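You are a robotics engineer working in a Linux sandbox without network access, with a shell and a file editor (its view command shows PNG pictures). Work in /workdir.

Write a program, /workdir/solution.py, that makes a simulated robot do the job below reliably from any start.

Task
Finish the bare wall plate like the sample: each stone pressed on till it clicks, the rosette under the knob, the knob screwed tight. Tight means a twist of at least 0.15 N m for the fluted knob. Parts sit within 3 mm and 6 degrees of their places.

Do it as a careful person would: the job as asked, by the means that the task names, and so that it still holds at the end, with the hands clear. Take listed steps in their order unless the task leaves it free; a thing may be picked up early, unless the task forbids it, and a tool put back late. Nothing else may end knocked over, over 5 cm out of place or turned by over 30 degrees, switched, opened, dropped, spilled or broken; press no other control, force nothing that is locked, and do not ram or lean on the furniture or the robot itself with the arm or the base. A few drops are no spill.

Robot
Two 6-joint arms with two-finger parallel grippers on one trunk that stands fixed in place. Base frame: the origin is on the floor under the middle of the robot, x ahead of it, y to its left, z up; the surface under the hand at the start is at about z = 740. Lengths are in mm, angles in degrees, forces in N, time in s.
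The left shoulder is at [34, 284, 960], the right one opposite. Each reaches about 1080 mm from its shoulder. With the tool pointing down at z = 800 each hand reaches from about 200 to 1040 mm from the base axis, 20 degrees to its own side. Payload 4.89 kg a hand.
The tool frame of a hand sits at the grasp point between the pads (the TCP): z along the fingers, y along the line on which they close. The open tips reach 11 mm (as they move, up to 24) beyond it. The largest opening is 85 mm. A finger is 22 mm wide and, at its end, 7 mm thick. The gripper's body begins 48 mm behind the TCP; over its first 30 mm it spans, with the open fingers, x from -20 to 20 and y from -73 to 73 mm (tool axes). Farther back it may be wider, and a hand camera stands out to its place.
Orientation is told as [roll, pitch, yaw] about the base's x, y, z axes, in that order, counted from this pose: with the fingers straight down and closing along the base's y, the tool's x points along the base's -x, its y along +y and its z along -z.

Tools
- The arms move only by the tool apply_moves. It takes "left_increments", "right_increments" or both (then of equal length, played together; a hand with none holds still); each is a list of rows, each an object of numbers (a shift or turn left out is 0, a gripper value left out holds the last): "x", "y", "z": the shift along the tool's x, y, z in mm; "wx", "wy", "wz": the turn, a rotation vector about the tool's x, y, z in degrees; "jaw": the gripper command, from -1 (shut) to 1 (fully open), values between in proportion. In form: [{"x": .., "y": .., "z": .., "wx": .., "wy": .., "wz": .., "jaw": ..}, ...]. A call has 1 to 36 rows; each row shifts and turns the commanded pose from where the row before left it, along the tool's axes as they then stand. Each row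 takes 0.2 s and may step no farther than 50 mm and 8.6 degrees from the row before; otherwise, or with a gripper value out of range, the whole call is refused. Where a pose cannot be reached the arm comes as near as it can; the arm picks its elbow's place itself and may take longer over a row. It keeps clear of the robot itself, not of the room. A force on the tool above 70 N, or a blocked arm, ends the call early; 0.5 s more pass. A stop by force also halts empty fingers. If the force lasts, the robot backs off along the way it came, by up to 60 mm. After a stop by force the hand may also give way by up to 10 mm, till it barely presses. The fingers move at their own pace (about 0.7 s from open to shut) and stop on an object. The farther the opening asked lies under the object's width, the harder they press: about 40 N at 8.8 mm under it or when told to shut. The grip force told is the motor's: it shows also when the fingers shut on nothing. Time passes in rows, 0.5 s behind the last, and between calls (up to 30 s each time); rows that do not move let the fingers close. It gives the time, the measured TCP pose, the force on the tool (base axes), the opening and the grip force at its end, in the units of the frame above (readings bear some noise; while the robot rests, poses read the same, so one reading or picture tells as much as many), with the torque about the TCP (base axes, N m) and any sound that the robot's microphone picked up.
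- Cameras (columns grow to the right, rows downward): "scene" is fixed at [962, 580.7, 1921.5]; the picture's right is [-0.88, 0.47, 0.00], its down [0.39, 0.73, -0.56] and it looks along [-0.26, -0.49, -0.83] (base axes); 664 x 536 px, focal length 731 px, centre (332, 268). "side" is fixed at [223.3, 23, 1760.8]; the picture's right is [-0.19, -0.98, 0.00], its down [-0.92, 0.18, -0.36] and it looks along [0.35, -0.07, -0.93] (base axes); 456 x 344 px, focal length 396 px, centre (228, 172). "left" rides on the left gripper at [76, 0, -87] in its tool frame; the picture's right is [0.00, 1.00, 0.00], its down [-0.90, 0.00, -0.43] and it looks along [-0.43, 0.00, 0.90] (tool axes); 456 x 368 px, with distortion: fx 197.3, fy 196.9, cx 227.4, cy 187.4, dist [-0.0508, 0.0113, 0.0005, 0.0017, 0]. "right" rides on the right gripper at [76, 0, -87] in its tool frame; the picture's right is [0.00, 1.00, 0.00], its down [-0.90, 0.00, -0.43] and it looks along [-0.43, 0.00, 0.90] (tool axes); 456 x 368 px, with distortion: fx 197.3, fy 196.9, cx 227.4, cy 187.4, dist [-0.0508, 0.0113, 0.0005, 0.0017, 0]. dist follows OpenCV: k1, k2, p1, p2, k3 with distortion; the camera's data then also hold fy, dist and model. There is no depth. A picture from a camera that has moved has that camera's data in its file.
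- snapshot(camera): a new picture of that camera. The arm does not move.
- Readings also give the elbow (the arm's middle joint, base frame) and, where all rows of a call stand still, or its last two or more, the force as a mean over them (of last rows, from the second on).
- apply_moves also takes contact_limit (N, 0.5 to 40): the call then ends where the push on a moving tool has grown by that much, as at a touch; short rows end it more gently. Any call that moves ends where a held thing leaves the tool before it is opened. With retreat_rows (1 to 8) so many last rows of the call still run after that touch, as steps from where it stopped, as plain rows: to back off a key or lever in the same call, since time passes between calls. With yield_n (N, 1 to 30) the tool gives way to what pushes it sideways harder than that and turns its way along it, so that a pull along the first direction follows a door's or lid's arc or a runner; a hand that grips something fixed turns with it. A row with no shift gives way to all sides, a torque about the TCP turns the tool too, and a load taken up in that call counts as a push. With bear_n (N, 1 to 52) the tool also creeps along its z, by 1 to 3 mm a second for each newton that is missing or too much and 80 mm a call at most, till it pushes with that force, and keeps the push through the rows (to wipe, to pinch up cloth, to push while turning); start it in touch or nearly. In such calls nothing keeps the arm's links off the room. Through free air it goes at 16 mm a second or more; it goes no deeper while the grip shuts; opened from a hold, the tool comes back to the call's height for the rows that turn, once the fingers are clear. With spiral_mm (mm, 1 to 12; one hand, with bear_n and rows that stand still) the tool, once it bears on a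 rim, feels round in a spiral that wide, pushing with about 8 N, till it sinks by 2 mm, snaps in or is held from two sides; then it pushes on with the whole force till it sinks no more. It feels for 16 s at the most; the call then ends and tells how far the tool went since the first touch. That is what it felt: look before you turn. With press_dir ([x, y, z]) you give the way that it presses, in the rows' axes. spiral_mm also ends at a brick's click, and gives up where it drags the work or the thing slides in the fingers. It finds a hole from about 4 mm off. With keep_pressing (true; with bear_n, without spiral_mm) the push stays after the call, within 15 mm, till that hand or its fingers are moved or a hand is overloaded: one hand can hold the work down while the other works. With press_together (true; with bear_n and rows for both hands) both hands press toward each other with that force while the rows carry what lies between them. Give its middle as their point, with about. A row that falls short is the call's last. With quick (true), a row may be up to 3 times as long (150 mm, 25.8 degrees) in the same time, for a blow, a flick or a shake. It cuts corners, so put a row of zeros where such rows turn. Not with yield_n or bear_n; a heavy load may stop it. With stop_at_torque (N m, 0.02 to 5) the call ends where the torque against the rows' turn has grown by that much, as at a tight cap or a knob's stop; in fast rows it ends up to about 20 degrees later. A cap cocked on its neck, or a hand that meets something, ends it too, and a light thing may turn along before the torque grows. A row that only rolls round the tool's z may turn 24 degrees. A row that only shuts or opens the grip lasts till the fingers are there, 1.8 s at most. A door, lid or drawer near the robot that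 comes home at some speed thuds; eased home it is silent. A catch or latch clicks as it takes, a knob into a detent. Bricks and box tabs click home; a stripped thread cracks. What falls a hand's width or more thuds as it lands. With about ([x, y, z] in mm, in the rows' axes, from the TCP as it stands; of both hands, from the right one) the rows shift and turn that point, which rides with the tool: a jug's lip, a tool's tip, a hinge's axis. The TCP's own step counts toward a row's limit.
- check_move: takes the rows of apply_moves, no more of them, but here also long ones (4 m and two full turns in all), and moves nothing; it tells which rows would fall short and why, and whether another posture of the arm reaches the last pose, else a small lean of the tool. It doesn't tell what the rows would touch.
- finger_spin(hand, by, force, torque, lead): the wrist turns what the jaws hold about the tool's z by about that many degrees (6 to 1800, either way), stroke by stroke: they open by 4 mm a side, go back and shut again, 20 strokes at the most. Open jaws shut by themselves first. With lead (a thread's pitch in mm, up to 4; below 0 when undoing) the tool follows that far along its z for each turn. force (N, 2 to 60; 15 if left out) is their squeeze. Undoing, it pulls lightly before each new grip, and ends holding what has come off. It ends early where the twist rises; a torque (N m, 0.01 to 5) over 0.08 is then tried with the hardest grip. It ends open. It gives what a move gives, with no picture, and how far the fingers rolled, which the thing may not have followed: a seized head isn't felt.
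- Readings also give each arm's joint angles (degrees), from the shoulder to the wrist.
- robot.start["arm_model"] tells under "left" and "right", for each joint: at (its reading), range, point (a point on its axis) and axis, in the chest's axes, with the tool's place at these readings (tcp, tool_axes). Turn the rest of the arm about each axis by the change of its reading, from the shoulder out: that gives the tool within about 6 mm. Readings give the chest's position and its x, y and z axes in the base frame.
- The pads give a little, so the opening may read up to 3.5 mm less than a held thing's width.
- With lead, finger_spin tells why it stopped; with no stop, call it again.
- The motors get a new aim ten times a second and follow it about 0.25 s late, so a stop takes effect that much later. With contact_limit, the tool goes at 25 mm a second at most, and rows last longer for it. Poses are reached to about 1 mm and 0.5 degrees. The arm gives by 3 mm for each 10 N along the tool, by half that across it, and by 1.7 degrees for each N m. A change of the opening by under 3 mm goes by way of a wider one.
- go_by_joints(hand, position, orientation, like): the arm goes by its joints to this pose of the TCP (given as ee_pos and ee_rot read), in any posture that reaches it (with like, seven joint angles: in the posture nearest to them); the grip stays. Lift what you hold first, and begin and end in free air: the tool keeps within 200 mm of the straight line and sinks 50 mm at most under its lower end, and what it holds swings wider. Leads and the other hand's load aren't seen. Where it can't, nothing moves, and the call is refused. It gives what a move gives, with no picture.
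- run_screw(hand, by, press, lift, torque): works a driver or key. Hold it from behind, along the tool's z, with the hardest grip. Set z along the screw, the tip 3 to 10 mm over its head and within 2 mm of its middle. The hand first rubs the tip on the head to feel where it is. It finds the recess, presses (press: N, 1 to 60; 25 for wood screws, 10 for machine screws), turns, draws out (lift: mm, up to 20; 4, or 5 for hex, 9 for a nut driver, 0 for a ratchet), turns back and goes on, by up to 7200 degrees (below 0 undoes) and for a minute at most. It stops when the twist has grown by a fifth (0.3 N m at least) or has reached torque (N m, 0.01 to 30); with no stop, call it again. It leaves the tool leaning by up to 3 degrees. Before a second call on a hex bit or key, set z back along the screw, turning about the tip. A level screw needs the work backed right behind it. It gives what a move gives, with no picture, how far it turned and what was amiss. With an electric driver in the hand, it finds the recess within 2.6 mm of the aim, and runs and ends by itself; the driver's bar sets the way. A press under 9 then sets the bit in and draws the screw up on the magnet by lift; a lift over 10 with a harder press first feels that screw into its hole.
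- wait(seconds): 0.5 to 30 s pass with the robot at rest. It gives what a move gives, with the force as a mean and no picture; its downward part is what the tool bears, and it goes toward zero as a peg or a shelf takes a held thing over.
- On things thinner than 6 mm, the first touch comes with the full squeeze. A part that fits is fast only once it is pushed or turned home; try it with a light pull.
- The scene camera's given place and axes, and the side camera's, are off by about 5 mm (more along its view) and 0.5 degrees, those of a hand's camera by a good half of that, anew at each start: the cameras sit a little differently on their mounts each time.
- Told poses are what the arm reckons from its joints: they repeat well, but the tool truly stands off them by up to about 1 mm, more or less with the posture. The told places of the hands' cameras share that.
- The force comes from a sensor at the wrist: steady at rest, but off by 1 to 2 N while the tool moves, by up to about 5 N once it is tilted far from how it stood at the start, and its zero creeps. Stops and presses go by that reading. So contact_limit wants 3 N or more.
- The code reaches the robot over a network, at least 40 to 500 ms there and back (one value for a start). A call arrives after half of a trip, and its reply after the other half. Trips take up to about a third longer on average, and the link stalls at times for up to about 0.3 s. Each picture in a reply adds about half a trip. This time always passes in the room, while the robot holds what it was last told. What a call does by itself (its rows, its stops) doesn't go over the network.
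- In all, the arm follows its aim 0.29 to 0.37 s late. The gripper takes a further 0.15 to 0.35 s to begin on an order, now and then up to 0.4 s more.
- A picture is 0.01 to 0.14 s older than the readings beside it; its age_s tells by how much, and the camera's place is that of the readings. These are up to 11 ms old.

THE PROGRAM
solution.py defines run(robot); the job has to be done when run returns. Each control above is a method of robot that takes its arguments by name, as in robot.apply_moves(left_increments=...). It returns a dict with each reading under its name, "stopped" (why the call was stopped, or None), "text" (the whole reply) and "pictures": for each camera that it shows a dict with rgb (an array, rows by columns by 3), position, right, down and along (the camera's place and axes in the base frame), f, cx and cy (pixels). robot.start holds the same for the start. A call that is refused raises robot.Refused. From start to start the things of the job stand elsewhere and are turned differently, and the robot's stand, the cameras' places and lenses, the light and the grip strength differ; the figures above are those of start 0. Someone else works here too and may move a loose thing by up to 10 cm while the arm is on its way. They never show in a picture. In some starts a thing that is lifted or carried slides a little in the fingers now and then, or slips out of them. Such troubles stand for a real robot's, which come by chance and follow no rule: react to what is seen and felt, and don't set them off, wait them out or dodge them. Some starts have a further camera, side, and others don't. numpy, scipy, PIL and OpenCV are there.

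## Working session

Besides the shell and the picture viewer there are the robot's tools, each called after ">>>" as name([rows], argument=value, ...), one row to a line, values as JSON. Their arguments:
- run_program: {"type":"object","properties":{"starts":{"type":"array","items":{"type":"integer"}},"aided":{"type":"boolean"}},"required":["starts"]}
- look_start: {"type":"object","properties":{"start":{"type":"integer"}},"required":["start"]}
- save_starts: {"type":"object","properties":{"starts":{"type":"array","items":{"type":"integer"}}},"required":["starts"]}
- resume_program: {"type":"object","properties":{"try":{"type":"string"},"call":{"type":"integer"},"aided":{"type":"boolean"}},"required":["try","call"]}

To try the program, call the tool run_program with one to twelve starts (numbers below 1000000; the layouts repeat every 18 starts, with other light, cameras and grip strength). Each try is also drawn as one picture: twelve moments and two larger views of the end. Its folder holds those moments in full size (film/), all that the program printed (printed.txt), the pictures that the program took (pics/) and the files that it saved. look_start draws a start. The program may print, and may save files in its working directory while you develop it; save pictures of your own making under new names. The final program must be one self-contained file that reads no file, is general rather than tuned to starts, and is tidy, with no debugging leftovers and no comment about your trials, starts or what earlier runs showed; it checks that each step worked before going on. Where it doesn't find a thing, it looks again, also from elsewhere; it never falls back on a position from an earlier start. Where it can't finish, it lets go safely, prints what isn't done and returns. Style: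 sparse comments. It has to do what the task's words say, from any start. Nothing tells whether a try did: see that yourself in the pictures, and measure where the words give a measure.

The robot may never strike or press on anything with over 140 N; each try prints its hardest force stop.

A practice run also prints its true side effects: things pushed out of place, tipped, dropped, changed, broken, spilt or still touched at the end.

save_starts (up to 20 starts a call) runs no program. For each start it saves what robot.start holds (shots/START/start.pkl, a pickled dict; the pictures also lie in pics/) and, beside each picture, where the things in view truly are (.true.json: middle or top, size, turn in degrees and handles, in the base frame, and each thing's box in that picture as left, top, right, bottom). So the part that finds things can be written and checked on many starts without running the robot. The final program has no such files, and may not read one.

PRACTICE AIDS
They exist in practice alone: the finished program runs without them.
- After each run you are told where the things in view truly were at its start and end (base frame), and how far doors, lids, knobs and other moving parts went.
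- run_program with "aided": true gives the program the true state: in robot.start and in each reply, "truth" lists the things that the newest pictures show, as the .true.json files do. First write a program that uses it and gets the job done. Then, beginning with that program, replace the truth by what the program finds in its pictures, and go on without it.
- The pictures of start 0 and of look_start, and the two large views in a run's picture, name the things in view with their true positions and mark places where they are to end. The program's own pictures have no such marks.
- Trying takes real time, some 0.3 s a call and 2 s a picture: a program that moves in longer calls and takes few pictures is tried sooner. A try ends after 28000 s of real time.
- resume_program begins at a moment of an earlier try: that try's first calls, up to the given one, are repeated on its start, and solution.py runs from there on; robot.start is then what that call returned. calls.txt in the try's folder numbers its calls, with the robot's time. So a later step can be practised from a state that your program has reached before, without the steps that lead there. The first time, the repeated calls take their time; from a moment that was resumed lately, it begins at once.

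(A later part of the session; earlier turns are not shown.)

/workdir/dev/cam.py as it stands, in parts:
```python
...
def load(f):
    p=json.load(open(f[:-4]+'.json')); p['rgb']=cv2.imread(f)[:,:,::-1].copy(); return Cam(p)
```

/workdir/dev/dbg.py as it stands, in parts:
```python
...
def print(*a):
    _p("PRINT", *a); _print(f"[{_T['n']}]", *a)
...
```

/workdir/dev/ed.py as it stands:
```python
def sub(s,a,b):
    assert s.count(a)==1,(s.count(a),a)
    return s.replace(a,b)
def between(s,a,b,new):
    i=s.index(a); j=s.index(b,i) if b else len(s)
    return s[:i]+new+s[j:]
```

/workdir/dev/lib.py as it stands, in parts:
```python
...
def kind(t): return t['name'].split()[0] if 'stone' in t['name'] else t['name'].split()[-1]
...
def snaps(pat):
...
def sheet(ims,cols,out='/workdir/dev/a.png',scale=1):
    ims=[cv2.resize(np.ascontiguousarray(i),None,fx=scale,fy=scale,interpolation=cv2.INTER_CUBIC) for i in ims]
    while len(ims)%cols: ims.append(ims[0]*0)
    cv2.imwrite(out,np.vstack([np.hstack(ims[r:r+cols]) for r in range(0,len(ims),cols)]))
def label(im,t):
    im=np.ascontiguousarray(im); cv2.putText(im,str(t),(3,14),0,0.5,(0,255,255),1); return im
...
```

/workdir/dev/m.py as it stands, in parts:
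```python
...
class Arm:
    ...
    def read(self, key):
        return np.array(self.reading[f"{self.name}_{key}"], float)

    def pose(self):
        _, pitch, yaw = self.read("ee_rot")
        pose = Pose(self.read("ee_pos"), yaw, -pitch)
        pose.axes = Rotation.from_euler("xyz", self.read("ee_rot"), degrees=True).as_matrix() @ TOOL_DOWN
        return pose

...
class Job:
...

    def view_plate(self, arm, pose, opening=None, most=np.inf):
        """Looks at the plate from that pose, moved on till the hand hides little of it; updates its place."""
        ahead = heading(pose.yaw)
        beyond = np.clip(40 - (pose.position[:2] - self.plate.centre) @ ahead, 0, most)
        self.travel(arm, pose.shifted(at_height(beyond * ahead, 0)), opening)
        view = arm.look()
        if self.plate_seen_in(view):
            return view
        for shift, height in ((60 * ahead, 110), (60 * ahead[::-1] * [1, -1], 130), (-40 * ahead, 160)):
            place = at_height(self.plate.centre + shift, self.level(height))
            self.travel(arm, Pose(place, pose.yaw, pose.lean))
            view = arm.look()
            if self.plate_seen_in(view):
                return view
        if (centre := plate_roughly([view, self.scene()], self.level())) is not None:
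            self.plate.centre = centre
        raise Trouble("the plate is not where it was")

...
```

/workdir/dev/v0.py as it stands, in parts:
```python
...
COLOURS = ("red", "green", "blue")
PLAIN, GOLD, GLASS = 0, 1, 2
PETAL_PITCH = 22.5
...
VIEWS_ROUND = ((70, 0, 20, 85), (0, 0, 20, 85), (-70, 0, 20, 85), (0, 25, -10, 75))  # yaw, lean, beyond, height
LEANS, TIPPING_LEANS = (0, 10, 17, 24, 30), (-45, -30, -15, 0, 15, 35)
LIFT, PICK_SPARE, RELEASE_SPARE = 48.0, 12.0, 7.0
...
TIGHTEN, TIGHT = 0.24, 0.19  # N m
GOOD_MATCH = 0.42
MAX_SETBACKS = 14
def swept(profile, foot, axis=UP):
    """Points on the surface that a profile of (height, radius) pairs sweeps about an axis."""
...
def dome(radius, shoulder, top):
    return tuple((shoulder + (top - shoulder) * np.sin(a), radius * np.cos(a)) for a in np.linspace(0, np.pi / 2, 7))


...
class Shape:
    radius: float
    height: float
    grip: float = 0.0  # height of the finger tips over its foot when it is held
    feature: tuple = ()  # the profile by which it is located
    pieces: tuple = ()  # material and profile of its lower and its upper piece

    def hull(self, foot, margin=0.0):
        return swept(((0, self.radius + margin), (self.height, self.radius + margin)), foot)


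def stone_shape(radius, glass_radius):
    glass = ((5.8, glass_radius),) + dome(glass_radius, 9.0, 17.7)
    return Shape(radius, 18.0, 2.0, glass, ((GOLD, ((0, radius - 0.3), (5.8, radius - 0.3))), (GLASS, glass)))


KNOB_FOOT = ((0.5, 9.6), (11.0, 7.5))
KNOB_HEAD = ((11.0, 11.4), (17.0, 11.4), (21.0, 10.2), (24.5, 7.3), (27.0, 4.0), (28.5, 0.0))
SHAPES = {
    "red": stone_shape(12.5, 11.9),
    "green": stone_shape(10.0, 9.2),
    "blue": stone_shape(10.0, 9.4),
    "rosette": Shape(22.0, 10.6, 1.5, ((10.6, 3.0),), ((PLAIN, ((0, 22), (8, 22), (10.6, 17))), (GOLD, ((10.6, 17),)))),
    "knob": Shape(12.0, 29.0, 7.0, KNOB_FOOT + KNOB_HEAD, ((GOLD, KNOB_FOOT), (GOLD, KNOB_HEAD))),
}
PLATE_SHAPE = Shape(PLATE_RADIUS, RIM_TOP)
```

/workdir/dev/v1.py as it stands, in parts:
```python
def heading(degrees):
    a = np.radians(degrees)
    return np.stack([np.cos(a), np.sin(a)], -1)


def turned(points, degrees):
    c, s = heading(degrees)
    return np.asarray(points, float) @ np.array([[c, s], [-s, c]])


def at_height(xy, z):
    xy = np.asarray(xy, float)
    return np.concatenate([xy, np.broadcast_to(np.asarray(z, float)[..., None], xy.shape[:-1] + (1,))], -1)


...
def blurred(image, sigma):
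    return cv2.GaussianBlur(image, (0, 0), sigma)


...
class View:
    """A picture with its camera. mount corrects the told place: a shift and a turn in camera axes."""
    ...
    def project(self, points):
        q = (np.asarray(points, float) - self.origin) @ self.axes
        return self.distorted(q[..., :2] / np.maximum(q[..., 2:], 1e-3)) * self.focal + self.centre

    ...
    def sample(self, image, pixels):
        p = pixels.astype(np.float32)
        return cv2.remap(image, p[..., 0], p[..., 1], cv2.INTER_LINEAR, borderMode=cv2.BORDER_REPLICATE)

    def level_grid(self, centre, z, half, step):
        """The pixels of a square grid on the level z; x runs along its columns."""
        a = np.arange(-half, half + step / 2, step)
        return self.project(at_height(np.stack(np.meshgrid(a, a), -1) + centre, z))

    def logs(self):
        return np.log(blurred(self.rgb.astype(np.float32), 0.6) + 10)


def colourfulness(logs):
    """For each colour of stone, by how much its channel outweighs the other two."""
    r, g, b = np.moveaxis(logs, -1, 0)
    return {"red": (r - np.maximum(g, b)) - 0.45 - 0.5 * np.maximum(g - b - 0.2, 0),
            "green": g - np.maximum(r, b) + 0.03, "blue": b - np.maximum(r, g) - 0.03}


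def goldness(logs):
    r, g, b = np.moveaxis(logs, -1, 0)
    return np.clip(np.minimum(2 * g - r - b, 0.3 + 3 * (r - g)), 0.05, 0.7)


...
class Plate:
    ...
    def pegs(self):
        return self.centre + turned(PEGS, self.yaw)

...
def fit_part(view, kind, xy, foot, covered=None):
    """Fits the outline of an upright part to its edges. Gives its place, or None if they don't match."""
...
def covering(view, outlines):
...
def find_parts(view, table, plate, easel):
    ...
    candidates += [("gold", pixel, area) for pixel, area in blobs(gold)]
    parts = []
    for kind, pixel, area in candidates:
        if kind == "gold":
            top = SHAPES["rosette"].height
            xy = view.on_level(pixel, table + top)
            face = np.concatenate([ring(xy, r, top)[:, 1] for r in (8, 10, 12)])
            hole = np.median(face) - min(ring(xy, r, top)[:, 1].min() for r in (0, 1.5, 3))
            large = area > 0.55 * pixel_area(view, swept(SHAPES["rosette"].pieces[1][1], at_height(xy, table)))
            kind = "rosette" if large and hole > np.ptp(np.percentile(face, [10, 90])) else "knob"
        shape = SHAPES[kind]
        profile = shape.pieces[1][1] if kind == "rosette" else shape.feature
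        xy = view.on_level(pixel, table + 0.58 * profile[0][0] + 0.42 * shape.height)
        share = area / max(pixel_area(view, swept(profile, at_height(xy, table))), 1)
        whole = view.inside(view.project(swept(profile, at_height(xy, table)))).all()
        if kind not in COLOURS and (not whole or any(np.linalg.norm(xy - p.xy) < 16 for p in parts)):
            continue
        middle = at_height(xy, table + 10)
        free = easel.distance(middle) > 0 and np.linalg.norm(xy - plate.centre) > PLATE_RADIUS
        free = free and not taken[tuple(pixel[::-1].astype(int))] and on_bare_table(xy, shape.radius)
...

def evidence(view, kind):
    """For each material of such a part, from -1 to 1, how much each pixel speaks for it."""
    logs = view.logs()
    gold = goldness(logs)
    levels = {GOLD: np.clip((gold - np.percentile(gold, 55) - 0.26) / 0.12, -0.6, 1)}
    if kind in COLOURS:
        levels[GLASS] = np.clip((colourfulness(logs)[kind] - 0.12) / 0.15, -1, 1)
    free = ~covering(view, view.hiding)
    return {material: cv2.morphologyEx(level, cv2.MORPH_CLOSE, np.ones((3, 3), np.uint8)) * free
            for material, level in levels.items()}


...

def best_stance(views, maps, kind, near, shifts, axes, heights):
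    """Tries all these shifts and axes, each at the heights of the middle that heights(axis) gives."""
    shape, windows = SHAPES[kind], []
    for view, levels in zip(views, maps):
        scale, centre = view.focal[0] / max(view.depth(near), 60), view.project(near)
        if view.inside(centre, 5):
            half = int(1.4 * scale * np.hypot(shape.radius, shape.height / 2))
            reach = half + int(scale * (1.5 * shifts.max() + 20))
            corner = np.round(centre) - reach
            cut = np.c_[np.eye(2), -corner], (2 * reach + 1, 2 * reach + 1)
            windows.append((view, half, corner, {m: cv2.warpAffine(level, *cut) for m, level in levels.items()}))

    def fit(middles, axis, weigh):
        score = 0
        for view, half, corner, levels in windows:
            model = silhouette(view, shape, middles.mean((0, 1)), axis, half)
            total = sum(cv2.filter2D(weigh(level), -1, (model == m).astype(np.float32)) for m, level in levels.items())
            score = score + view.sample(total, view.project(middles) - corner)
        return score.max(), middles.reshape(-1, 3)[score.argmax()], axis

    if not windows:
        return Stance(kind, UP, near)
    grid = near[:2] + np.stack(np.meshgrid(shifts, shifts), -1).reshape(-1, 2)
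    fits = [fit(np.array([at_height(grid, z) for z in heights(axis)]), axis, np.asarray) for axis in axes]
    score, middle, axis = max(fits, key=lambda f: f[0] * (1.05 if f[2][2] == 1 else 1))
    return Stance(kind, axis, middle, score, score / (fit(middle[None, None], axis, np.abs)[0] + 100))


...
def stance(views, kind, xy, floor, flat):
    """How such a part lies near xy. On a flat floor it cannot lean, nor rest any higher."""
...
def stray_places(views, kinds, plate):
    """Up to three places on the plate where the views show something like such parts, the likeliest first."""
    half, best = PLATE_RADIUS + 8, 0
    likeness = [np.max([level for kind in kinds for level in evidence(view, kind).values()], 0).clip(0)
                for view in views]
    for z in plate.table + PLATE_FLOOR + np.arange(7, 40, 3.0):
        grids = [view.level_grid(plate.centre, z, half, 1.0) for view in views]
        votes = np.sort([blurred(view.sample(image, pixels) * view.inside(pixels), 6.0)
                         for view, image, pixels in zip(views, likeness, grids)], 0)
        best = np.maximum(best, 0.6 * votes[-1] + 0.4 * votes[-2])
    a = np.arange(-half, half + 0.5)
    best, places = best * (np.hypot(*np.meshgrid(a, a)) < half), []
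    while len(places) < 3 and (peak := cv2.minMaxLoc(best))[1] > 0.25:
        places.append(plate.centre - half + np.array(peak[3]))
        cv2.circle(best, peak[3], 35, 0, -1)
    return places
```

```bash
cd /workdir && cat > dev/t32.py <<'E'
exec(open('/workdir/dev/lib.py').read())
# radial profiles of goldness and luminance round the hole
def prof(d,t,z):
    v=d['view']; c=np.array(t['centre'][:2],float); L=v.logs()
    lum=np.log(blurred(v.rgb.astype(np.float32),0.6)[...,:2].sum(-1)+20)
    g=v.level_grid(c,z,4,0.25); s=blurred(v.sample(lum,g),5); j,i=np.unravel_index(s.argmin(),s.shape); c=c+np.array([i,j])*0.25-4
    r=np.arange(0,24,1.0); p=v.project(at_height(c+r[:,None,None]*heading(np.arange(0,360,5.0)),z))
    print(d['run'],d['i'],kind(t),t['tilt']); print(' gold',np.round(v.sample(goldness(L),p).mean(1),2).tolist()); print(' lum ',np.round(v.sample(lum,p).mean(1),2).tolist())
for run,k,idx,z in (('015_start16','rosette',(110,141),750.6),('015_start21','rosette',(98,99),750.6),('015_start21','red',(75,76),758),('015_start29','knob',(226,227),767)):
  S=list(snaps(run))
  for i in idx:
    d=S[i]; t=sorted([t for t in d['truth'] if kind(t)==k and 'sample' not in t['name']],key=lambda t:-t['tilt'])
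    prof(d,t[0],z)
print([ (t['name'],t.get('size')) for t in S[20]['truth']])
E
python3 dev/t32.py
```

```text
015_start16 110 rosette 0
 gold [0.699999988079071, 0.699999988079071, 0.699999988079071, 0.6200000047683716, 0.5199999809265137, 0.5299999713897705, 0.5699999928474426, 0.5799999833106995, 0.5799999833106995, 0.5799999833106995, 0.5699999928474426, 0.5799999833106995, 0.5799999833106995, 0.5799999833106995, 0.5600000023841858, 0.5199999809265137, 0.4000000059604645, 0.23999999463558197, 0.15000000596046448, 0.11999999731779099, 0.11999999731779099, 0.12999999523162842, 0.12999999523162842, 0.14000000059604645]
 lum  [4.489999771118164, 4.539999961853027, 4.78000020980835, 5.190000057220459, 5.46999979019165, 5.559999942779541, 5.570000171661377, 5.570000171661377, 5.570000171661377, 5.579999923706055, 5.579999923706055, 5.579999923706055, 5.579999923706055, 5.579999923706055, 5.579999923706055, 5.579999923706055, 5.619999885559082, 5.760000228881836, 5.929999828338623, 5.980000019073486, 5.929999828338623, 5.840000152587891, 5.739999771118164, 5.670000076293945]
015_start16 141 rosette 180
 gold [0.699999988079071, 0.699999988079071, 0.699999988079071, 0.6200000047683716, 0.5299999713897705, 0.5400000214576721, 0.5699999928474426, 0.5799999833106995, 0.5699999928474426, 0.5799999833106995, 0.5899999737739563, 0.5799999833106995, 0.5699999928474426, 0.550000011920929, 0.47999998927116394, 0.33000001311302185, 0.20000000298023224, 0.14000000059604645, 0.10999999940395355, 0.10999999940395355, 0.10999999940395355, 0.11999999731779099, 0.12999999523162842, 0.15000000596046448]
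 lum  [4.510000228881836, 4.550000190734863, 4.789999961853027, 5.179999828338623, 5.460000038146973, 5.550000190734863, 5.559999942779541, 5.559999942779541, 5.570000171661377, 5.570000171661377, 5.570000171661377, 5.570000171661377, 5.570000171661377, 5.570000171661377, 5.579999923706055, 5.659999847412109, 5.829999923706055, 5.989999771118164, 6.079999923706055, 6.090000152587891, 6.039999961853027, 5.940000057220459, 5.800000190734863, 5.670000076293945]
015_start21 98 rosette 0
 gold [0.14000000059604645, 0.30000001192092896, 0.550000011920929, 0.5600000023841858, 0.5199999809265137, 0.5199999809265137, 0.5400000214576721, 0.550000011920929, 0.5600000023841858, 0.5600000023841858, 0.550000011920929, 0.550000011920929, 0.550000011920929, 0.550000011920929, 0.5400000214576721, 0.5099999904632568, 0.4099999964237213, 0.2800000011920929, 0.17000000178813934, 0.11999999731779099, 0.10999999940395355, 0.10999999940395355, 0.12999999523162842, 0.12999999523162842]
 lum  [4.090000152587891, 4.329999923706055, 4.800000190734863, 5.179999828338623, 5.440000057220459, 5.559999942779541, 5.590000152587891, 5.590000152587891, 5.599999904632568, 5.619999885559082, 5.639999866485596, 5.650000095367432, 5.670000076293945, 5.679999828338623, 5.699999809265137, 5.71999979019165, 5.789999961853027, 5.940000057220459, 6.070000171661377, 6.139999866485596, 6.099999904632568, 5.980000019073486, 5.840000152587891, 5.800000190734863]
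015_start21 99 rosette 0
 gold [0.28999999165534973, 0.3499999940395355, 0.5699999928474426, 0.5699999928474426, 0.5199999809265137, 0.5199999809265137, 0.550000011920929, 0.5600000023841858, 0.5600000023841858, 0.550000011920929, 0.5600000023841858, 0.550000011920929, 0.5600000023841858, 0.5600000023841858, 0.550000011920929, 0.5199999809265137, 0.4099999964237213, 0.25999999046325684, 0.15000000596046448, 0.10999999940395355, 0.10000000149011612, 0.10999999940395355, 0.12999999523162842, 0.14000000059604645]
 lum  [4.199999809265137, 4.409999847412109, 4.900000095367432, 5.309999942779541, 5.579999923706055, 5.699999809265137, 5.71999979019165, 5.71999979019165, 5.71999979019165, 5.730000019073486, 5.730000019073486, 5.730000019073486, 5.730000019073486, 5.730000019073486, 5.739999771118164, 5.739999771118164, 5.789999961853027, 5.960000038146973, 6.130000114440918, 6.199999809265137, 6.159999847412109, 6.039999961853027, 5.909999847412109, 5.869999885559082]
015_start21 75 red 180
 gold [0.05000000074505806, 0.05000000074505806, 0.18000000715255737, 0.4099999964237213, 0.4300000071525574, 0.47999998927116394, 0.5199999809265137, 0.5400000214576721, 0.5400000214576721, 0.5400000214576721, 0.5199999809265137, 0.4699999988079071, 0.3499999940395355, 0.2199999988079071, 0.15000000596046448, 0.12999999523162842, 0.12999999523162842, 0.12999999523162842, 0.12999999523162842, 0.12999999523162842, 0.12999999523162842, 0.12999999523162842, 0.12999999523162842, 0.12999999523162842]
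 lum  [4.400000095367432, 4.429999828338623, 4.670000076293945, 5.179999828338623, 5.550000190734863, 5.650000095367432, 5.639999866485596, 5.630000114440918, 5.630000114440918, 5.630000114440918, 5.630000114440918, 5.639999866485596, 5.670000076293945, 5.71999979019165, 5.739999771118164, 5.760000228881836, 5.78000020980835, 5.820000171661377, 5.849999904632568, 5.880000114440918, 5.900000095367432, 5.909999847412109, 5.920000076293945, 5.929999828338623]
015_start21 76 red 180
 gold [0.05000000074505806, 0.07000000029802322, 0.20000000298023224, 0.33000001311302185, 0.41999998688697815, 0.46000000834465027, 0.5099999904632568, 0.5400000214576721, 0.550000011920929, 0.5400000214576721, 0.5199999809265137, 0.44999998807907104, 0.3400000035762787, 0.23999999463558197, 0.17000000178813934, 0.14000000059604645, 0.12999999523162842, 0.12999999523162842, 0.12999999523162842, 0.12999999523162842, 0.12999999523162842, 0.12999999523162842, 0.12999999523162842, 0.12999999523162842]
 lum  [4.409999847412109, 4.510000228881836, 4.809999942779541, 5.179999828338623, 5.5, 5.659999847412109, 5.659999847412109, 5.639999866485596, 5.630000114440918, 5.630000114440918, 5.639999866485596, 5.650000095367432, 5.690000057220459, 5.690000057220459, 5.710000038146973, 5.75, 5.78000020980835, 5.809999942779541, 5.840000152587891, 5.860000133514404, 5.880000114440918, 5.900000095367432, 5.909999847412109, 5.920000076293945]
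015_start29 226 knob 180
 gold [0.699999988079071, 0.6899999976158142, 0.6600000262260437, 0.5899999737739563, 0.5400000214576721, 0.5199999809265137, 0.5199999809265137, 0.5199999809265137, 0.4699999988079071, 0.38999998569488525, 0.33000001311302185, 0.27000001072883606, 0.20999999344348907, 0.17000000178813934, 0.15000000596046448, 0.11999999731779099, 0.10999999940395355, 0.10000000149011612, 0.10000000149011612, 0.10000000149011612, 0.10000000149011612, 0.10000000149011612, 0.10000000149011612, 0.10000000149011612]
 lum  [4.539999961853027, 4.599999904632568, 4.809999942779541, 5.050000190734863, 5.21999979019165, 5.309999942779541, 5.329999923706055, 5.329999923706055, 5.380000114440918, 5.489999771118164, 5.579999923706055, 5.630000114440918, 5.670000076293945, 5.690000057220459, 5.679999828338623, 5.670000076293945, 5.690000057220459, 5.710000038146973, 5.730000019073486, 5.75, 5.769999980926514, 5.789999961853027, 5.789999961853027, 5.800000190734863]
015_start29 227 knob 180
 gold [0.550000011920929, 0.5600000023841858, 0.6600000262260437, 0.5899999737739563, 0.5299999713897705, 0.5, 0.5099999904632568, 0.5, 0.47999998927116394, 0.4000000059604645, 0.28999999165534973, 0.20999999344348907, 0.18000000715255737, 0.17000000178813934, 0.17000000178813934, 0.15000000596046448, 0.11999999731779099, 0.10999999940395355, 0.10999999940395355, 0.10999999940395355, 0.10000000149011612, 0.10000000149011612, 0.10000000149011612, 0.10000000149011612]
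 lum  [4.449999809265137, 4.489999771118164, 4.699999809265137, 5.010000228881836, 5.25, 5.349999904632568, 5.349999904632568, 5.349999904632568, 5.360000133514404, 5.400000095367432, 5.5, 5.610000133514404, 5.650000095367432, 5.630000114440918, 5.610000133514404, 5.579999923706055, 5.579999923706055, 5.599999904632568, 5.619999885559082, 5.650000095367432, 5.670000076293945, 5.690000057220459, 5.699999809265137, 5.710000038146973]
[('bare wall plate', [252.0, 252.0, 26.0]), ('enamel rosette', [44.0, 44.0, 11.0]), ('fluted knob', [24.0, 24.0, 29.0]), ('green stone', [20.0, 20.0, 18.0]), ('green stone', [20.0, 20.0, 18.0]), ('green stone', [20.0, 20.0, 18.0]), ('green stone', [20.0, 20.0, 18.0]), ('red stone', [25.0, 25.0, 18.0]), ('blue stone', [20.0, 20.0, 18.0]), ('red stone', [25.0, 25.0, 18.0]), ('blue stone', [20.0, 20.0, 18.0]), ('red stone', [25.0, 25.0, 18.0]), ('blue stone', [20.0, 20.0, 18.0]), ('red stone', [25.0, 25.0, 18.0]), ('blue stone', [20.0, 20.0, 18.0])]
```

```bash
cd /workdir && cat > dev/mkcases.py <<'E'
exec(open('/workdir/dev/lib.py').read())
cases=[]
for f in sorted(glob.glob('/workdir/runs/01[2-9]*/snaps.pkl')+glob.glob('/workdir/runs/02*/snaps.pkl')):
    run=f.split('/')[-2]; S=list(snaps(run)); i=0; seen=set()
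    while i<len(S):
        d=S[i]; who=d['who']; n=0
        if who[-1]=='views_round' and who[-2] in ('identify','find_stray','sight'): n=4
        elif who[-1]=='sight': n=1
        if not n: i+=1; continue
        g=S[i:i+n]; i+=n
        a=g[min(1,n-1)]['arm']; p=a.pose(); xy=p.position[:2]-(20*heading(p.yaw) if n==4 else 0)
        T=[t for t in g[0]['truth'] if 'sample' not in t['name'] and kind(t) in SHAPES]
        if not T: continue
        t=min(T,key=lambda t:np.linalg.norm(t['centre'][:2]-xy)-10*(t['tilt']>5))
        if np.linalg.norm(t['centre'][:2]-xy)>(30 if n==4 else 16): continue
        key=(n,kind(t),tuple(t['centre']),t['tilt'])
        if key in seen: continue
        seen.add(key)
        pl=Plate(**d['plate']); flat=np.linalg.norm(t['centre'][:2]-pl.centre)>130
        if n==1 and t['tilt']<5 and kind(t) in COLOURS and len(seen)%6: continue
        hid=[]
        for e in g:
            h=list(e['view'].hiding)
            if not flat: h+=[SHAPES[c].hull(at_height(pl.pegs()[k],pl.table+7),0.5) for k,c in d['stones'].items()]
            if not flat and kind(t)=='knob': h.append(swept(((10.6,18.5),),at_height(pl.centre,pl.table+7)))
            hid.append(h)
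        cases.append(dict(run=run,i=d['i'],pics=[e['pic'] for e in g],mount=a.mount,hid=hid,t=t,flat=flat,floor=pl.table+(0 if flat else 7)))
pickle.dump(cases,open('/workdir/dev/cases.pkl','wb')); print(len(cases))
E
python3 dev/mkcases.py
cat > dev/evalcases.py <<'E'
exec(open('/workdir/dev/lib.py').read())
import multiprocessing as mp
cv2.setNumThreads(1)
cases=pickle.load(open('/workdir/dev/cases.pkl','rb'))
def one(c):
    vs=[]
    for p,h in zip(c['pics'],c['hid']):
        v=View(p,c['mount']); v.hiding=h; vs.append(v)
    t=c['t']; k=kind(t); xy=np.array(t['centre'][:2],float)+[2,-3]
    kinds=[k] if len(vs)==1 else (sorted(SHAPES) if c['flat'] else (COLOURS if k in COLOURS else [k]))
    R=sorted([stance(vs,q,xy,c['floor'],c['flat']) for q in kinds],key=lambda s:-s.score); r=R[0]
    tilt=np.degrees(np.arccos(r.axis[2])); bad=r.kind!=k or abs(tilt-t['tilt'])>22
    margin=R[1].score/r.score if len(R)>1 else 0
    return bad,margin,r.match,f"{'BAD' if bad else 'ok '} {c['run']}:{c['i']} n{len(vs)} {'flat' if c['flat'] else 'plate'} {k} {t['tilt']} -> {r.kind} {tilt:.0f} m {r.match:.2f} err {np.round(r.middle-t['centre'],1)} next {R[1].kind if len(R)>1 else ''} {margin:.2f}"
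t0=time.time()
with mp.Pool(2) as P: res=P.map(one,cases,4)
for b,m,mt,s in res:
    if b or m>0.93 or mt<0.5 or '-v' in sys.argv: print(s)
print(sum(r[0] for r in res),'bad of',len(res),time.time()-t0)
E
OMP_NUM_THREADS=1 python3 dev/evalcases.py
```

```text
255
ok  012_start2:82 n1 flat blue 0 -> blue 0 m 0.48 err [-0.5 -1.5 -0.1] next  0.00
BAD 013_start1:35 n4 plate red 23 -> red 0 m 0.75 err [ 1.  -0.5  0.6] next green -0.57
BAD 013_start1:45 n4 plate red 23 -> red 0 m 0.78 err [ 0.  -0.5  0.6] next green -0.54
ok  013_start10:78 n1 flat blue 0 -> blue 0 m 0.48 err [ 0.   0.5 -1.4] next  0.00
ok  013_start10:114 n4 plate blue 180 -> blue 170 m 0.54 err [ 1.5  1.  -0.7] next green 0.96
BAD 013_start10:148 n4 plate rosette 27 -> rosette 0 m 0.78 err [-0.5  1.  -3.1] next  0.00
BAD 013_start10:172 n4 plate knob 165 -> knob 0 m 0.91 err [0.5 0.5 3.6] next  0.00
ok  013_start12:153 n4 flat knob 0 -> knob 0 m 0.72 err [ 0.5 -1.  -0.7] next green 0.94
BAD 013_start14:158 n1 flat knob 90 -> knob 130 m 0.67 err [-1.  -0.5 -0.7] next  0.00
ok  013_start15:163 n4 plate blue 139 -> blue 140 m 0.40 err [ 2.  -1.  -3.1] next green 0.46
ok  013_start16:164 n1 flat blue 138 -> blue 140 m 0.41 err [ 0.5 -1.  -1.4] next  0.00
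BAD 015_start16:117 n4 plate rosette 153 -> rosette 40 m 0.75 err [-1.   0.5  1.7] next  0.00
BAD 015_start16:141 n1 flat rosette 180 -> rosette 0 m 0.58 err [ 1.  -1.  -2.2] next  0.00
BAD 015_start16:151 n1 flat rosette 180 -> rosette 0 m 0.58 err [ 1.5  0.  -2.2] next  0.00
BAD 015_start16:185 n1 flat rosette 180 -> rosette 0 m 0.59 err [ 1.  -0.5 -2.2] next  0.00
BAD 015_start16:205 n1 flat rosette 180 -> rosette 0 m 0.59 err [ 1.  -1.  -2.2] next  0.00
BAD 015_start16:245 n1 flat rosette 180 -> rosette 0 m 0.57 err [ 0.  -1.5 -2.2] next  0.00
BAD 015_start21:75 n4 flat red 180 -> knob 0 m 0.72 err [0.  0.  4.4] next red 0.98
BAD 015_start25:114 n4 plate knob 90 -> knob 0 m 0.87 err [ 1.  1. -2.] next  0.00
BAD 015_start25:124 n1 flat knob 90 -> knob 150 m 0.63 err [ 0.5  0.  -0.2] next  0.00
ok  015_start26:121 n1 flat blue 90 -> blue 100 m 0.43 err [ 0.5  1.5 -1. ] next  0.00
ok  015_start26:122 n4 flat blue 90 -> blue 100 m 0.45 err [ 0.5  1.  -1. ] next rosette 0.00
ok  015_start29:128 n1 flat blue 90 -> blue 80 m 0.48 err [0.5 0.  0.2] next  0.00
BAD 015_start29:214 n1 flat knob 129 -> knob 90 m 0.79 err [ 1.5 -0.5 -2.5] next  0.00
BAD 015_start29:225 n1 flat knob 180 -> knob 150 m 0.68 err [ 4.   0.  -0.1] next  0.00
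BAD 015_start29:226 n4 flat knob 180 -> knob 0 m 0.71 err [2.  0.  1.1] next red 0.93
17 bad of 255 218.5117483139038
```

```bash
cd /workdir && cat > dev/t33.py <<'E'
exec(open('/workdir/dev/lib.py').read())
cases=pickle.load(open('/workdir/dev/cases.pkl','rb'))
ims=[]
for c in cases:
    t=c['t']
    if kind(t)=='knob' and c['flat'] and len(c['pics'])==4 and t['tilt']==90 and len(ims)<6:
        vs=[View(p,c['mount']) for p in c['pics']]
        s=stance(vs,'knob',np.array(t['centre'][:2],float),c['floor'],True)
        # rectify the view that is most square to the axis onto the plane through the axis
        v=min(vs,key=lambda v:abs((v.origin-s.middle)@s.axis)/np.linalg.norm(v.origin-s.middle))
        n=v.origin-s.middle; n/=np.linalg.norm(n); u=np.cross(s.axis,n); u/=np.linalg.norm(u)
        a=np.arange(-20,20,0.1); P=s.middle+a[None,:,None]*s.axis+a[:,None,None]*u
        im=np.ascontiguousarray(v.sample(v.rgb,v.project(P))[...,::-1])
        for z in range(0,30,5): cv2.line(im,(int((z-14.5+20)*10),0),(int((z-14.5+20)*10),399),(255,255,255),1)
        for r in (-10,-5,0,5,10): cv2.line(im,(0,200+r*10),(399,200+r*10),(255,200,200),1)
        ims.append(label(im,f"{c['run']} {n@s.axis:.2f}"))
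sheet(ims,3)
E
python3 dev/t33.py
```

```text
(no output)
```

View /workdir/dev/a.png

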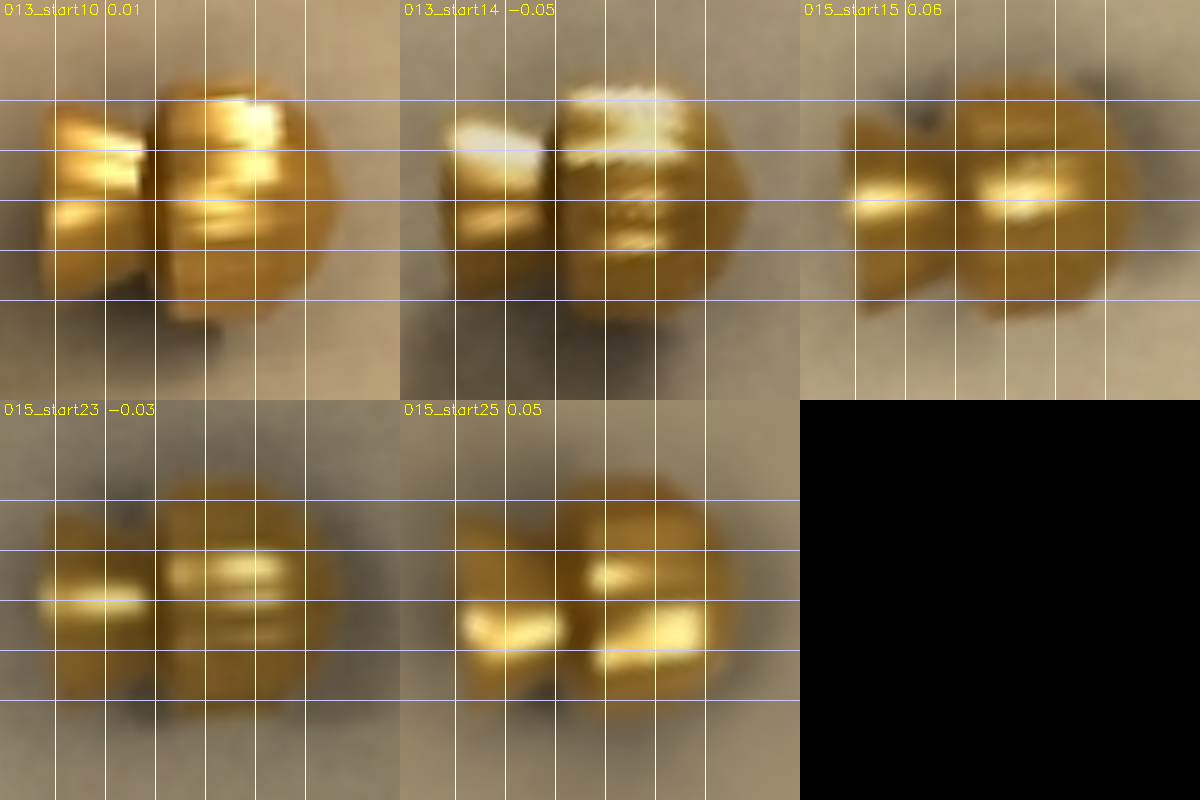

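```bash
cd /workdir && cp dev/v0.py dev/v0.bak && cp dev/v1.py dev/v1.bak && cp dev/m.py dev/m.bak && cat > dev/t34.py <<'E'
exec(open('/workdir/dev/lib.py').read())
import dataclasses
old=SHAPES['knob']
new=dataclasses.replace(old,feature=((0,9.8),(12.5,11.6),(21,11.6),(25,8.4),(28,3.5),(29.2,0)))
new2=dataclasses.replace(old,feature=((0,9.6),(12.5,11.4),(20,11.4),(24.5,8.2),(27.5,3.5),(28.7,0)))
E={}
for d in snaps('01[1-5]*'):
    T=[t for t in d['truth'] if kind(t)=='knob' and 'sample' not in t['name'] and t['tilt']<5]
    if not T or d['who'][-1] not in ('sight','view_plate') or 'arm' not in d: continue
    t=T[0]; c=np.array(t['centre'],float)
    if np.linalg.norm(d['arm'].pose().position[:2]-c[:2])>15: continue
    if d['who'][-1]=='view_plate' and not d['arm'].hold: continue
    foot=d['arm'].foot()[2] if d['arm'].hold else d['plate']['table']
    for n,s in (('old',old),('new',new),('new2',new2)):
        SHAPES['knob']=s; r=fit_part(d['view'],'knob',c[:2]+[1,-1],foot)
        E.setdefault((d['who'][-1],n),[]).append([np.nan]*2 if r is None else turned(r-c[:2],-d['arm'].pose().yaw))
for k,e in sorted(E.items()):
    e=np.array(e); print(k,len(e),np.isnan(e[:,0]).sum(),np.nanmean(e,0).round(2),np.nanstd(e,0).round(2))
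E
python3 dev/t34.py
```

```text
('sight', 'new') 26 0 [ 0.03 -0.13] [0.83 0.48]
('sight', 'new2') 26 0 [ 0.33 -0.15] [0.83 0.48]
('sight', 'old') 26 0 [ 0.69 -0.16] [0.82 0.47]
('view_plate', 'new') 15 0 [-0.33 -0.19] [0.96 0.6 ]
('view_plate', 'new2') 15 0 [-0.06 -0.18] [0.97 0.59]
('view_plate', 'old') 15 0 [ 0.3  -0.12] [0.96 0.51]
```

```bash
cd /workdir && cat > dev/e1.py <<'E'
exec(open('/workdir/dev/ed.py').read())
s=open('dev/v0.bak').read()
s=sub(s,"PLAIN, GOLD, GLASS = 0, 1, 2","PLAIN, GOLD, GLASS, HOLE = range(4)")
s=sub(s,"  # material and profile of its lower and its upper piece","  # material and profile of each, from the foot up")
s=between(s,"def stone_shape","PLATE_SHAPE =",'''def stone_shape(radius, glass_radius):
    glass, setting = ((5.8, glass_radius),) + dome(glass_radius, 9.0, 17.7), ((0, radius - 0.3), (5.8, radius - 0.3))
    return Shape(radius, 18.0, 2.0, glass, (BORE, (GOLD, setting), (GLASS, glass)))


BORE = (HOLE, ((0, 2.4),))
ROSETTE_FACE = ((10.6, 16.6),)
KNOB_FOOT = ((0, 9.6), (9.8, 6.3))
KNOB_HEAD = ((10.0, 7.0), (12.5, 11.4), (20.5, 11.4), (24.7, 8.3), (27.7, 3.5), (29.0, 0.0))
SHAPES = {
    "red": stone_shape(12.5, 11.9),
    "green": stone_shape(10.0, 9.2),
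    "blue": stone_shape(10.0, 9.4),
    "rosette": Shape(22.0, 10.6, 1.5, ((10.6, 3.0),), (BORE, (GOLD, ((0, 14.6),)), (PLAIN, ((0, 22), (8, 22))),
                                                       (GOLD, ROSETTE_FACE), (HOLE, ((10.6, 2.4),)))),
    "knob": Shape(12.0, 29.0, 7.0, KNOB_FOOT + KNOB_HEAD, (BORE, (GOLD, KNOB_FOOT), (GOLD, KNOB_HEAD))),
}
''')
s=sub(s,"(-45, -30, -15, 0, 15, 35)","(-55, -35, -15, 0, 15, 35)")
open('dev/v0.py','w').write(s)
s=open('dev/v1.bak').read()
s=sub(s,'swept(SHAPES["rosette"].pieces[1][1], at_height','swept(ROSETTE_FACE, at_height')
s=sub(s,'profile = shape.pieces[1][1] if kind','profile = ROSETTE_FACE if kind')
s=between(s,"def evidence","def best_stance",'''def closed(image, size):
    return cv2.morphologyEx(image, cv2.MORPH_CLOSE, np.ones((size, size), np.uint8))


def evidence(view, kind):
    """For each material of such a part, how much each pixel speaks for or against it."""
    logs = view.logs()
    gold, light = goldness(logs), logs[..., :2].mean(-1)
    levels = {GOLD: np.clip((gold - np.percentile(gold, 55) - 0.26) / 0.12, -0.6, 1)}
    if kind in COLOURS:
        levels[GLASS] = np.clip((colourfulness(logs)[kind] - 0.12) / 0.15, -1, 1)
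    levels = {material: closed(level, 3) for material, level in levels.items()}
    dark = np.clip((closed(light, 13) - light - 0.35) / 0.2, -1, 1)
    levels[HOLE] = HOLE_WEIGHT * np.minimum(dark, closed(levels[GOLD], 13))
    free = ~covering(view, view.hiding)
    return {material: level * free for material, level in levels.items()}


def silhouette(view, shape, middle, axis, half):
    """The materials of a part as the view would show them, in a window round its middle."""
    foot, canvas = middle - axis * shape.height / 2, np.zeros((2 * half + 1, 2 * half + 1), np.uint8)
    for material, profile in shape.pieces[::1 if (view.origin - foot) @ axis > 0 else -1]:
        pixels = view.project(swept(profile, foot, axis)) - view.project(middle) + half
        cv2.fillConvexPoly(canvas, cv2.convexHull(np.round(pixels * 8).astype(np.int32)), material, shift=3)
    return canvas


''')
s=sub(s,"evidence(view, kind).values()], 0).clip(0)","evidence(view, kind).values()], 0).clip(0, 1)")
open('dev/v1.py','w').write(s)
s=open('dev/v0.py').read(); s=sub(s,"GOOD_MATCH = 0.42","GOOD_MATCH, HOLE_WEIGHT = 0.42, 4.0"); open('dev/v0.py','w').write(s)
E
python3 dev/e1.py && OMP_NUM_THREADS=1 python3 dev/evalcases.py
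```

```text
ok  012_start2:82 n1 flat blue 0 -> blue 0 m 0.48 err [-0.5 -1.5 -0.1] next  0.00
BAD 013_start1:35 n4 plate red 23 -> red 0 m 0.75 err [ 1.  -0.5  0.6] next green -0.72
BAD 013_start1:45 n4 plate red 23 -> red 0 m 0.78 err [ 0.  -0.5  0.6] next green -0.70
ok  013_start10:78 n1 flat blue 0 -> blue 0 m 0.48 err [ 0.   0.5 -1.4] next  0.00
ok  013_start10:114 n4 plate blue 180 -> blue 170 m 0.67 err [ 1.   0.5 -0.7] next green 0.96
BAD 013_start10:148 n4 plate rosette 27 -> rosette 160 m 0.96 err [ 0.   1.  -1.7] next  0.00
ok  013_start12:74 n4 plate blue 90 -> blue 80 m 0.47 err [ 1.  -0.5  2.4] next green -0.17
BAD 013_start12:127 n4 plate rosette 24 -> rosette 150 m 0.86 err [ 1.5 -1.   0.6] next  0.00
BAD 013_start14:158 n1 flat knob 90 -> knob 0 m 0.62 err [ 0.5 -0.5  1.8] next  0.00
ok  013_start15:163 n4 plate blue 139 -> blue 140 m 0.49 err [ 2.  -0.5 -3.1] next green 0.52
ok  013_start16:61 n4 plate red 114 -> red 110 m 0.48 err [-1.5 -1.   0.2] next green -0.24
BAD 015_start21:74 n1 flat red 180 -> red 150 m 0.76 err [ 4.  -2.  -0.1] next  0.00
BAD 015_start23:162 n4 plate knob 90 -> knob 0 m 0.79 err [-0.5 -2.  -1.3] next  0.00
BAD 015_start25:114 n4 plate knob 90 -> knob 0 m 0.84 err [ 0.   1.  -1.5] next  0.00
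BAD 015_start25:124 n1 flat knob 90 -> knob 150 m 0.63 err [0.  0.  0.2] next  0.00
ok  015_start26:59 n4 plate blue 90 -> blue 90 m 0.45 err [-0.5  0.   0.3] next green -1.16
ok  015_start26:121 n1 flat blue 90 -> blue 100 m 0.43 err [ 0.5  1.5 -1. ] next  0.00
ok  015_start26:122 n4 flat blue 90 -> blue 90 m 0.43 err [ 0.   0.5 -0.7] next rosette -0.64
ok  015_start29:128 n1 flat blue 90 -> blue 80 m 0.50 err [0.5 0.  0.2] next  0.00
ok  015_start29:129 n4 flat blue 90 -> blue 80 m 0.48 err [1.  0.  0.2] next rosette -0.15
BAD 015_start29:204 n4 plate knob 129 -> knob 0 m 0.81 err [0.5 0.5 3.6] next  0.00
BAD 015_start29:214 n1 flat knob 129 -> knob 100 m 0.76 err [ 0.5 -1.5 -1.6] next  0.00
ok  015_start31:87 n4 flat green 180 -> green 170 m 0.74 err [ 1.5  0.5 -1.3] next blue 0.94
11 bad of 255 375.5190601348877
```

```bash
cd /workdir && cat > dev/t35.py <<'E'
exec(open('/workdir/dev/lib.py').read())
cases=pickle.load(open('/workdir/dev/cases.pkl','rb'))
_dir=directions
for c in cases:
    t=c['t']
    if kind(t)!='rosette': continue
    vs=[]
    for p,h in zip(c['pics'],c['hid']):
        v=View(p,c['mount']); v.hiding=h; vs.append(v)
    out=[]
    for sgn in (1,-1):
        directions=lambda step,tilts:[a for a in _dir(step,tilts) if a[2]*sgn>0.3]
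        out.append(stance(vs,'rosette',np.array(t['centre'][:2],float),c['floor'],c['flat']))
    g=goldness(vs[0].logs())
    print(c['run'],c['i'],len(vs),c['flat'],t['tilt'],'down/up %.2f'%(out[1].score/out[0].score),'match %.2f %.2f'%(out[0].match,out[1].match),np.percentile(g,[10,25,55]).round(2))
E
python3 dev/t35.py
```

```text
012_start0 95 1 True 0 down/up 1.03 match 0.83 0.90 [0.05 0.08 0.1 ]
012_start4 84 1 True 0 down/up 1.00 match 0.84 0.90 [0.08 0.1  0.12]
012_start7 82 1 True 0 down/up 1.06 match 0.79 0.89 [0.05 0.09 0.11]
013_start1 79 1 True 0 down/up 0.98 match 0.88 0.87 [0.06 0.09 0.11]
013_start1 86 4 False 25 down/up 0.98 match 0.93 0.96 [0.05 0.08 0.11]
013_start1 96 4 False 22 down/up 0.97 match 0.77 0.86 [0.05 0.09 0.11]
013_start1 106 1 True 0 down/up 1.00 match 0.88 0.89 [0.05 0.09 0.11]
013_start10 141 1 True 0 down/up 0.98 match 0.87 0.86 [0.07 0.1  0.12]
013_start10 148 4 False 27 down/up 0.99 match 0.90 0.96 [0.05 0.09 0.11]
013_start10 158 1 True 0 down/up 0.98 match 0.88 0.87 [0.07 0.1  0.11]
013_start12 120 1 True 0 down/up 1.07 match 0.77 0.88 [0.05 0.08 0.09]
013_start12 127 4 False 24 down/up 1.10 match 0.75 0.86 [0.05 0.05 0.09]
013_start12 137 1 True 0 down/up 1.03 match 0.78 0.86 [0.05 0.07 0.1 ]
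013_start14 110 1 True 0 down/up 0.99 match 0.84 0.90 [0.05 0.08 0.1 ]
013_start14 117 1 True 0 down/up 1.01 match 0.85 0.88 [0.05 0.08 0.1 ]
013_start14 124 4 False 24 down/up 0.98 match 0.86 0.86 [0.05 0.05 0.1 ]
013_start14 134 1 True 0 down/up 1.00 match 0.85 0.86 [0.05 0.08 0.09]
013_start17 115 1 True 0 down/up 1.01 match 0.84 0.89 [0.09 0.13 0.14]
013_start6 166 1 True 0 down/up 1.01 match 0.84 0.88 [0.08 0.12 0.13]
013_start6 173 4 False 25 down/up 1.03 match 0.72 0.83 [0.05 0.08 0.12]
013_start6 183 4 False 26 down/up 1.03 match 0.69 0.79 [0.05 0.08 0.12]
013_start6 193 1 True 0 down/up 1.00 match 0.84 0.85 [0.06 0.1  0.12]
015_start15 146 1 True 0 down/up 1.01 match 0.82 0.89 [0.05 0.1  0.12]
015_start15 153 4 False 21 down/up 1.02 match 0.92 1.00 [0.05 0.07 0.12]
015_start15 167 1 True 0 down/up 1.01 match 0.84 0.87 [0.05 0.1  0.12]
015_start16 110 1 True 0 down/up 1.01 match 0.82 0.85 [0.09 0.12 0.14]
015_start16 117 4 False 153 down/up 1.10 match 0.76 0.82 [0.05 0.1  0.14]
015_start16 141 1 True 180 down/up 1.18 match 0.64 0.85 [0.09 0.12 0.13]
015_start16 151 1 True 180 down/up 1.17 match 0.65 0.87 [0.08 0.12 0.14]
015_start16 185 1 True 180 down/up 1.15 match 0.66 0.87 [0.08 0.12 0.14]
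015_start16 205 1 True 180 down/up 1.17 match 0.65 0.86 [0.09 0.12 0.13]
015_start16 245 1 True 180 down/up 1.17 match 0.65 0.86 [0.09 0.12 0.13]
015_start21 98 4 True 0 down/up 0.97 match 0.89 0.96 [0.06 0.11 0.12]
015_start23 137 1 True 0 down/up 1.01 match 0.81 0.83 [0.05 0.08 0.09]
015_start25 83 1 True 0 down/up 0.99 match 0.84 0.84 [0.06 0.1  0.12]
015_start25 90 4 False 0 down/up 1.07 match 0.83 1.00 [0.05 0.09 0.13]
015_start25 100 1 True 0 down/up 1.02 match 0.79 0.85 [0.06 0.1  0.12]
015_start26 138 1 True 0 down/up 0.98 match 0.88 0.87 [0.1  0.14 0.16]
015_start26 145 4 False 29 down/up 0.98 match 0.82 0.89 [0.05 0.1  0.15]
015_start26 155 1 True 0 down/up 0.99 match 0.88 0.88 [0.09 0.13 0.14]
015_start26 162 1 True 0 down/up 0.98 match 0.89 0.90 [0.09 0.13 0.14]
015_start29 173 1 True 0 down/up 1.01 match 0.83 0.90 [0.05 0.08 0.11]
015_start29 180 4 False 0 down/up 1.05 match 0.85 1.00 [0.05 0.05 0.11]
015_start29 190 1 True 0 down/up 1.00 match 0.84 0.85 [0.05 0.08 0.11]
015_start31 132 1 True 0 down/up 1.00 match 0.89 0.89 [0.05 0.07 0.08]
015_start31 139 4 False 0 down/up 1.03 match 0.87 1.01 [0.05 0.05 0.07]
015_start31 149 1 True 0 down/up 0.98 match 0.90 0.88 [0.05 0.05 0.07]
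```

```bash
cd /workdir && cat > dev/t35.py <<'E'
exec(open('/workdir/dev/lib.py').read())
import dataclasses
cases=[c for c in pickle.load(open('/workdir/dev/cases.pkl','rb')) if kind(c['t'])=='rosette']
_dir=directions
for top,bot in ((16.1,13.6),(15.7,13.6)):
  SHAPES['rosette']=dataclasses.replace(SHAPES['rosette'],pieces=(BORE,(GOLD,((0,bot),)),(PLAIN,((0,22),(8,22))),(GOLD,((10.6,top),)),(HOLE,((10.6,2.4),))))
  R={}
  for c in cases:
    t=c['t']; vs=[]
    for p,h in zip(c['pics'],c['hid']):
        v=View(p,c['mount']); v.hiding=h; vs.append(v)
    out=[]
    for sgn in (1,-1):
        directions=lambda step,tilts:[a for a in _dir(step,tilts) if a[2]*sgn>0.3]
        out.append(stance(vs,'rosette',np.array(t['centre'][:2],float),c['floor'],c['flat']))
    R.setdefault((bool(c['flat']),t['tilt']>90),[]).append(round(float(out[1].score/out[0].score),2))
  print(top,bot)
  for k,v in R.items(): print('  flat,upturned',k,sorted(v))
E
python3 dev/t35.py
```

```text
16.1 13.6
  flat,upturned (True, False) [0.86, 0.91, 0.92, 0.93, 0.93, 0.93, 0.93, 0.93, 0.93, 0.93, 0.94, 0.94, 0.94, 0.94, 0.95, 0.95, 0.95, 0.96, 0.96, 0.96, 0.96, 0.96, 0.97, 0.98, 0.98, 0.98, 1.0, 1.0, 1.02]
  flat,upturned (False, False) [0.8, 0.88, 0.88, 0.89, 0.89, 0.91, 0.92, 0.93, 0.94, 0.96, 0.97, 1.02]
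  flat,upturned (False, True) [1.07]
  flat,upturned (True, True) [1.06, 1.07, 1.09, 1.09, 1.1]
15.7 13.6
  flat,upturned (True, False) [0.87, 0.93, 0.93, 0.93, 0.94, 0.94, 0.94, 0.94, 0.94, 0.95, 0.95, 0.95, 0.95, 0.95, 0.95, 0.95, 0.95, 0.95, 0.95, 0.96, 0.96, 0.96, 0.97, 0.97, 0.97, 0.97, 0.98, 0.98, 0.99]
  flat,upturned (False, False) [0.8, 0.87, 0.87, 0.88, 0.88, 0.89, 0.9, 0.91, 0.92, 0.93, 0.94, 0.98]
  flat,upturned (False, True) [1.06]
  flat,upturned (True, True) [1.03, 1.04, 1.05, 1.06, 1.07]
```

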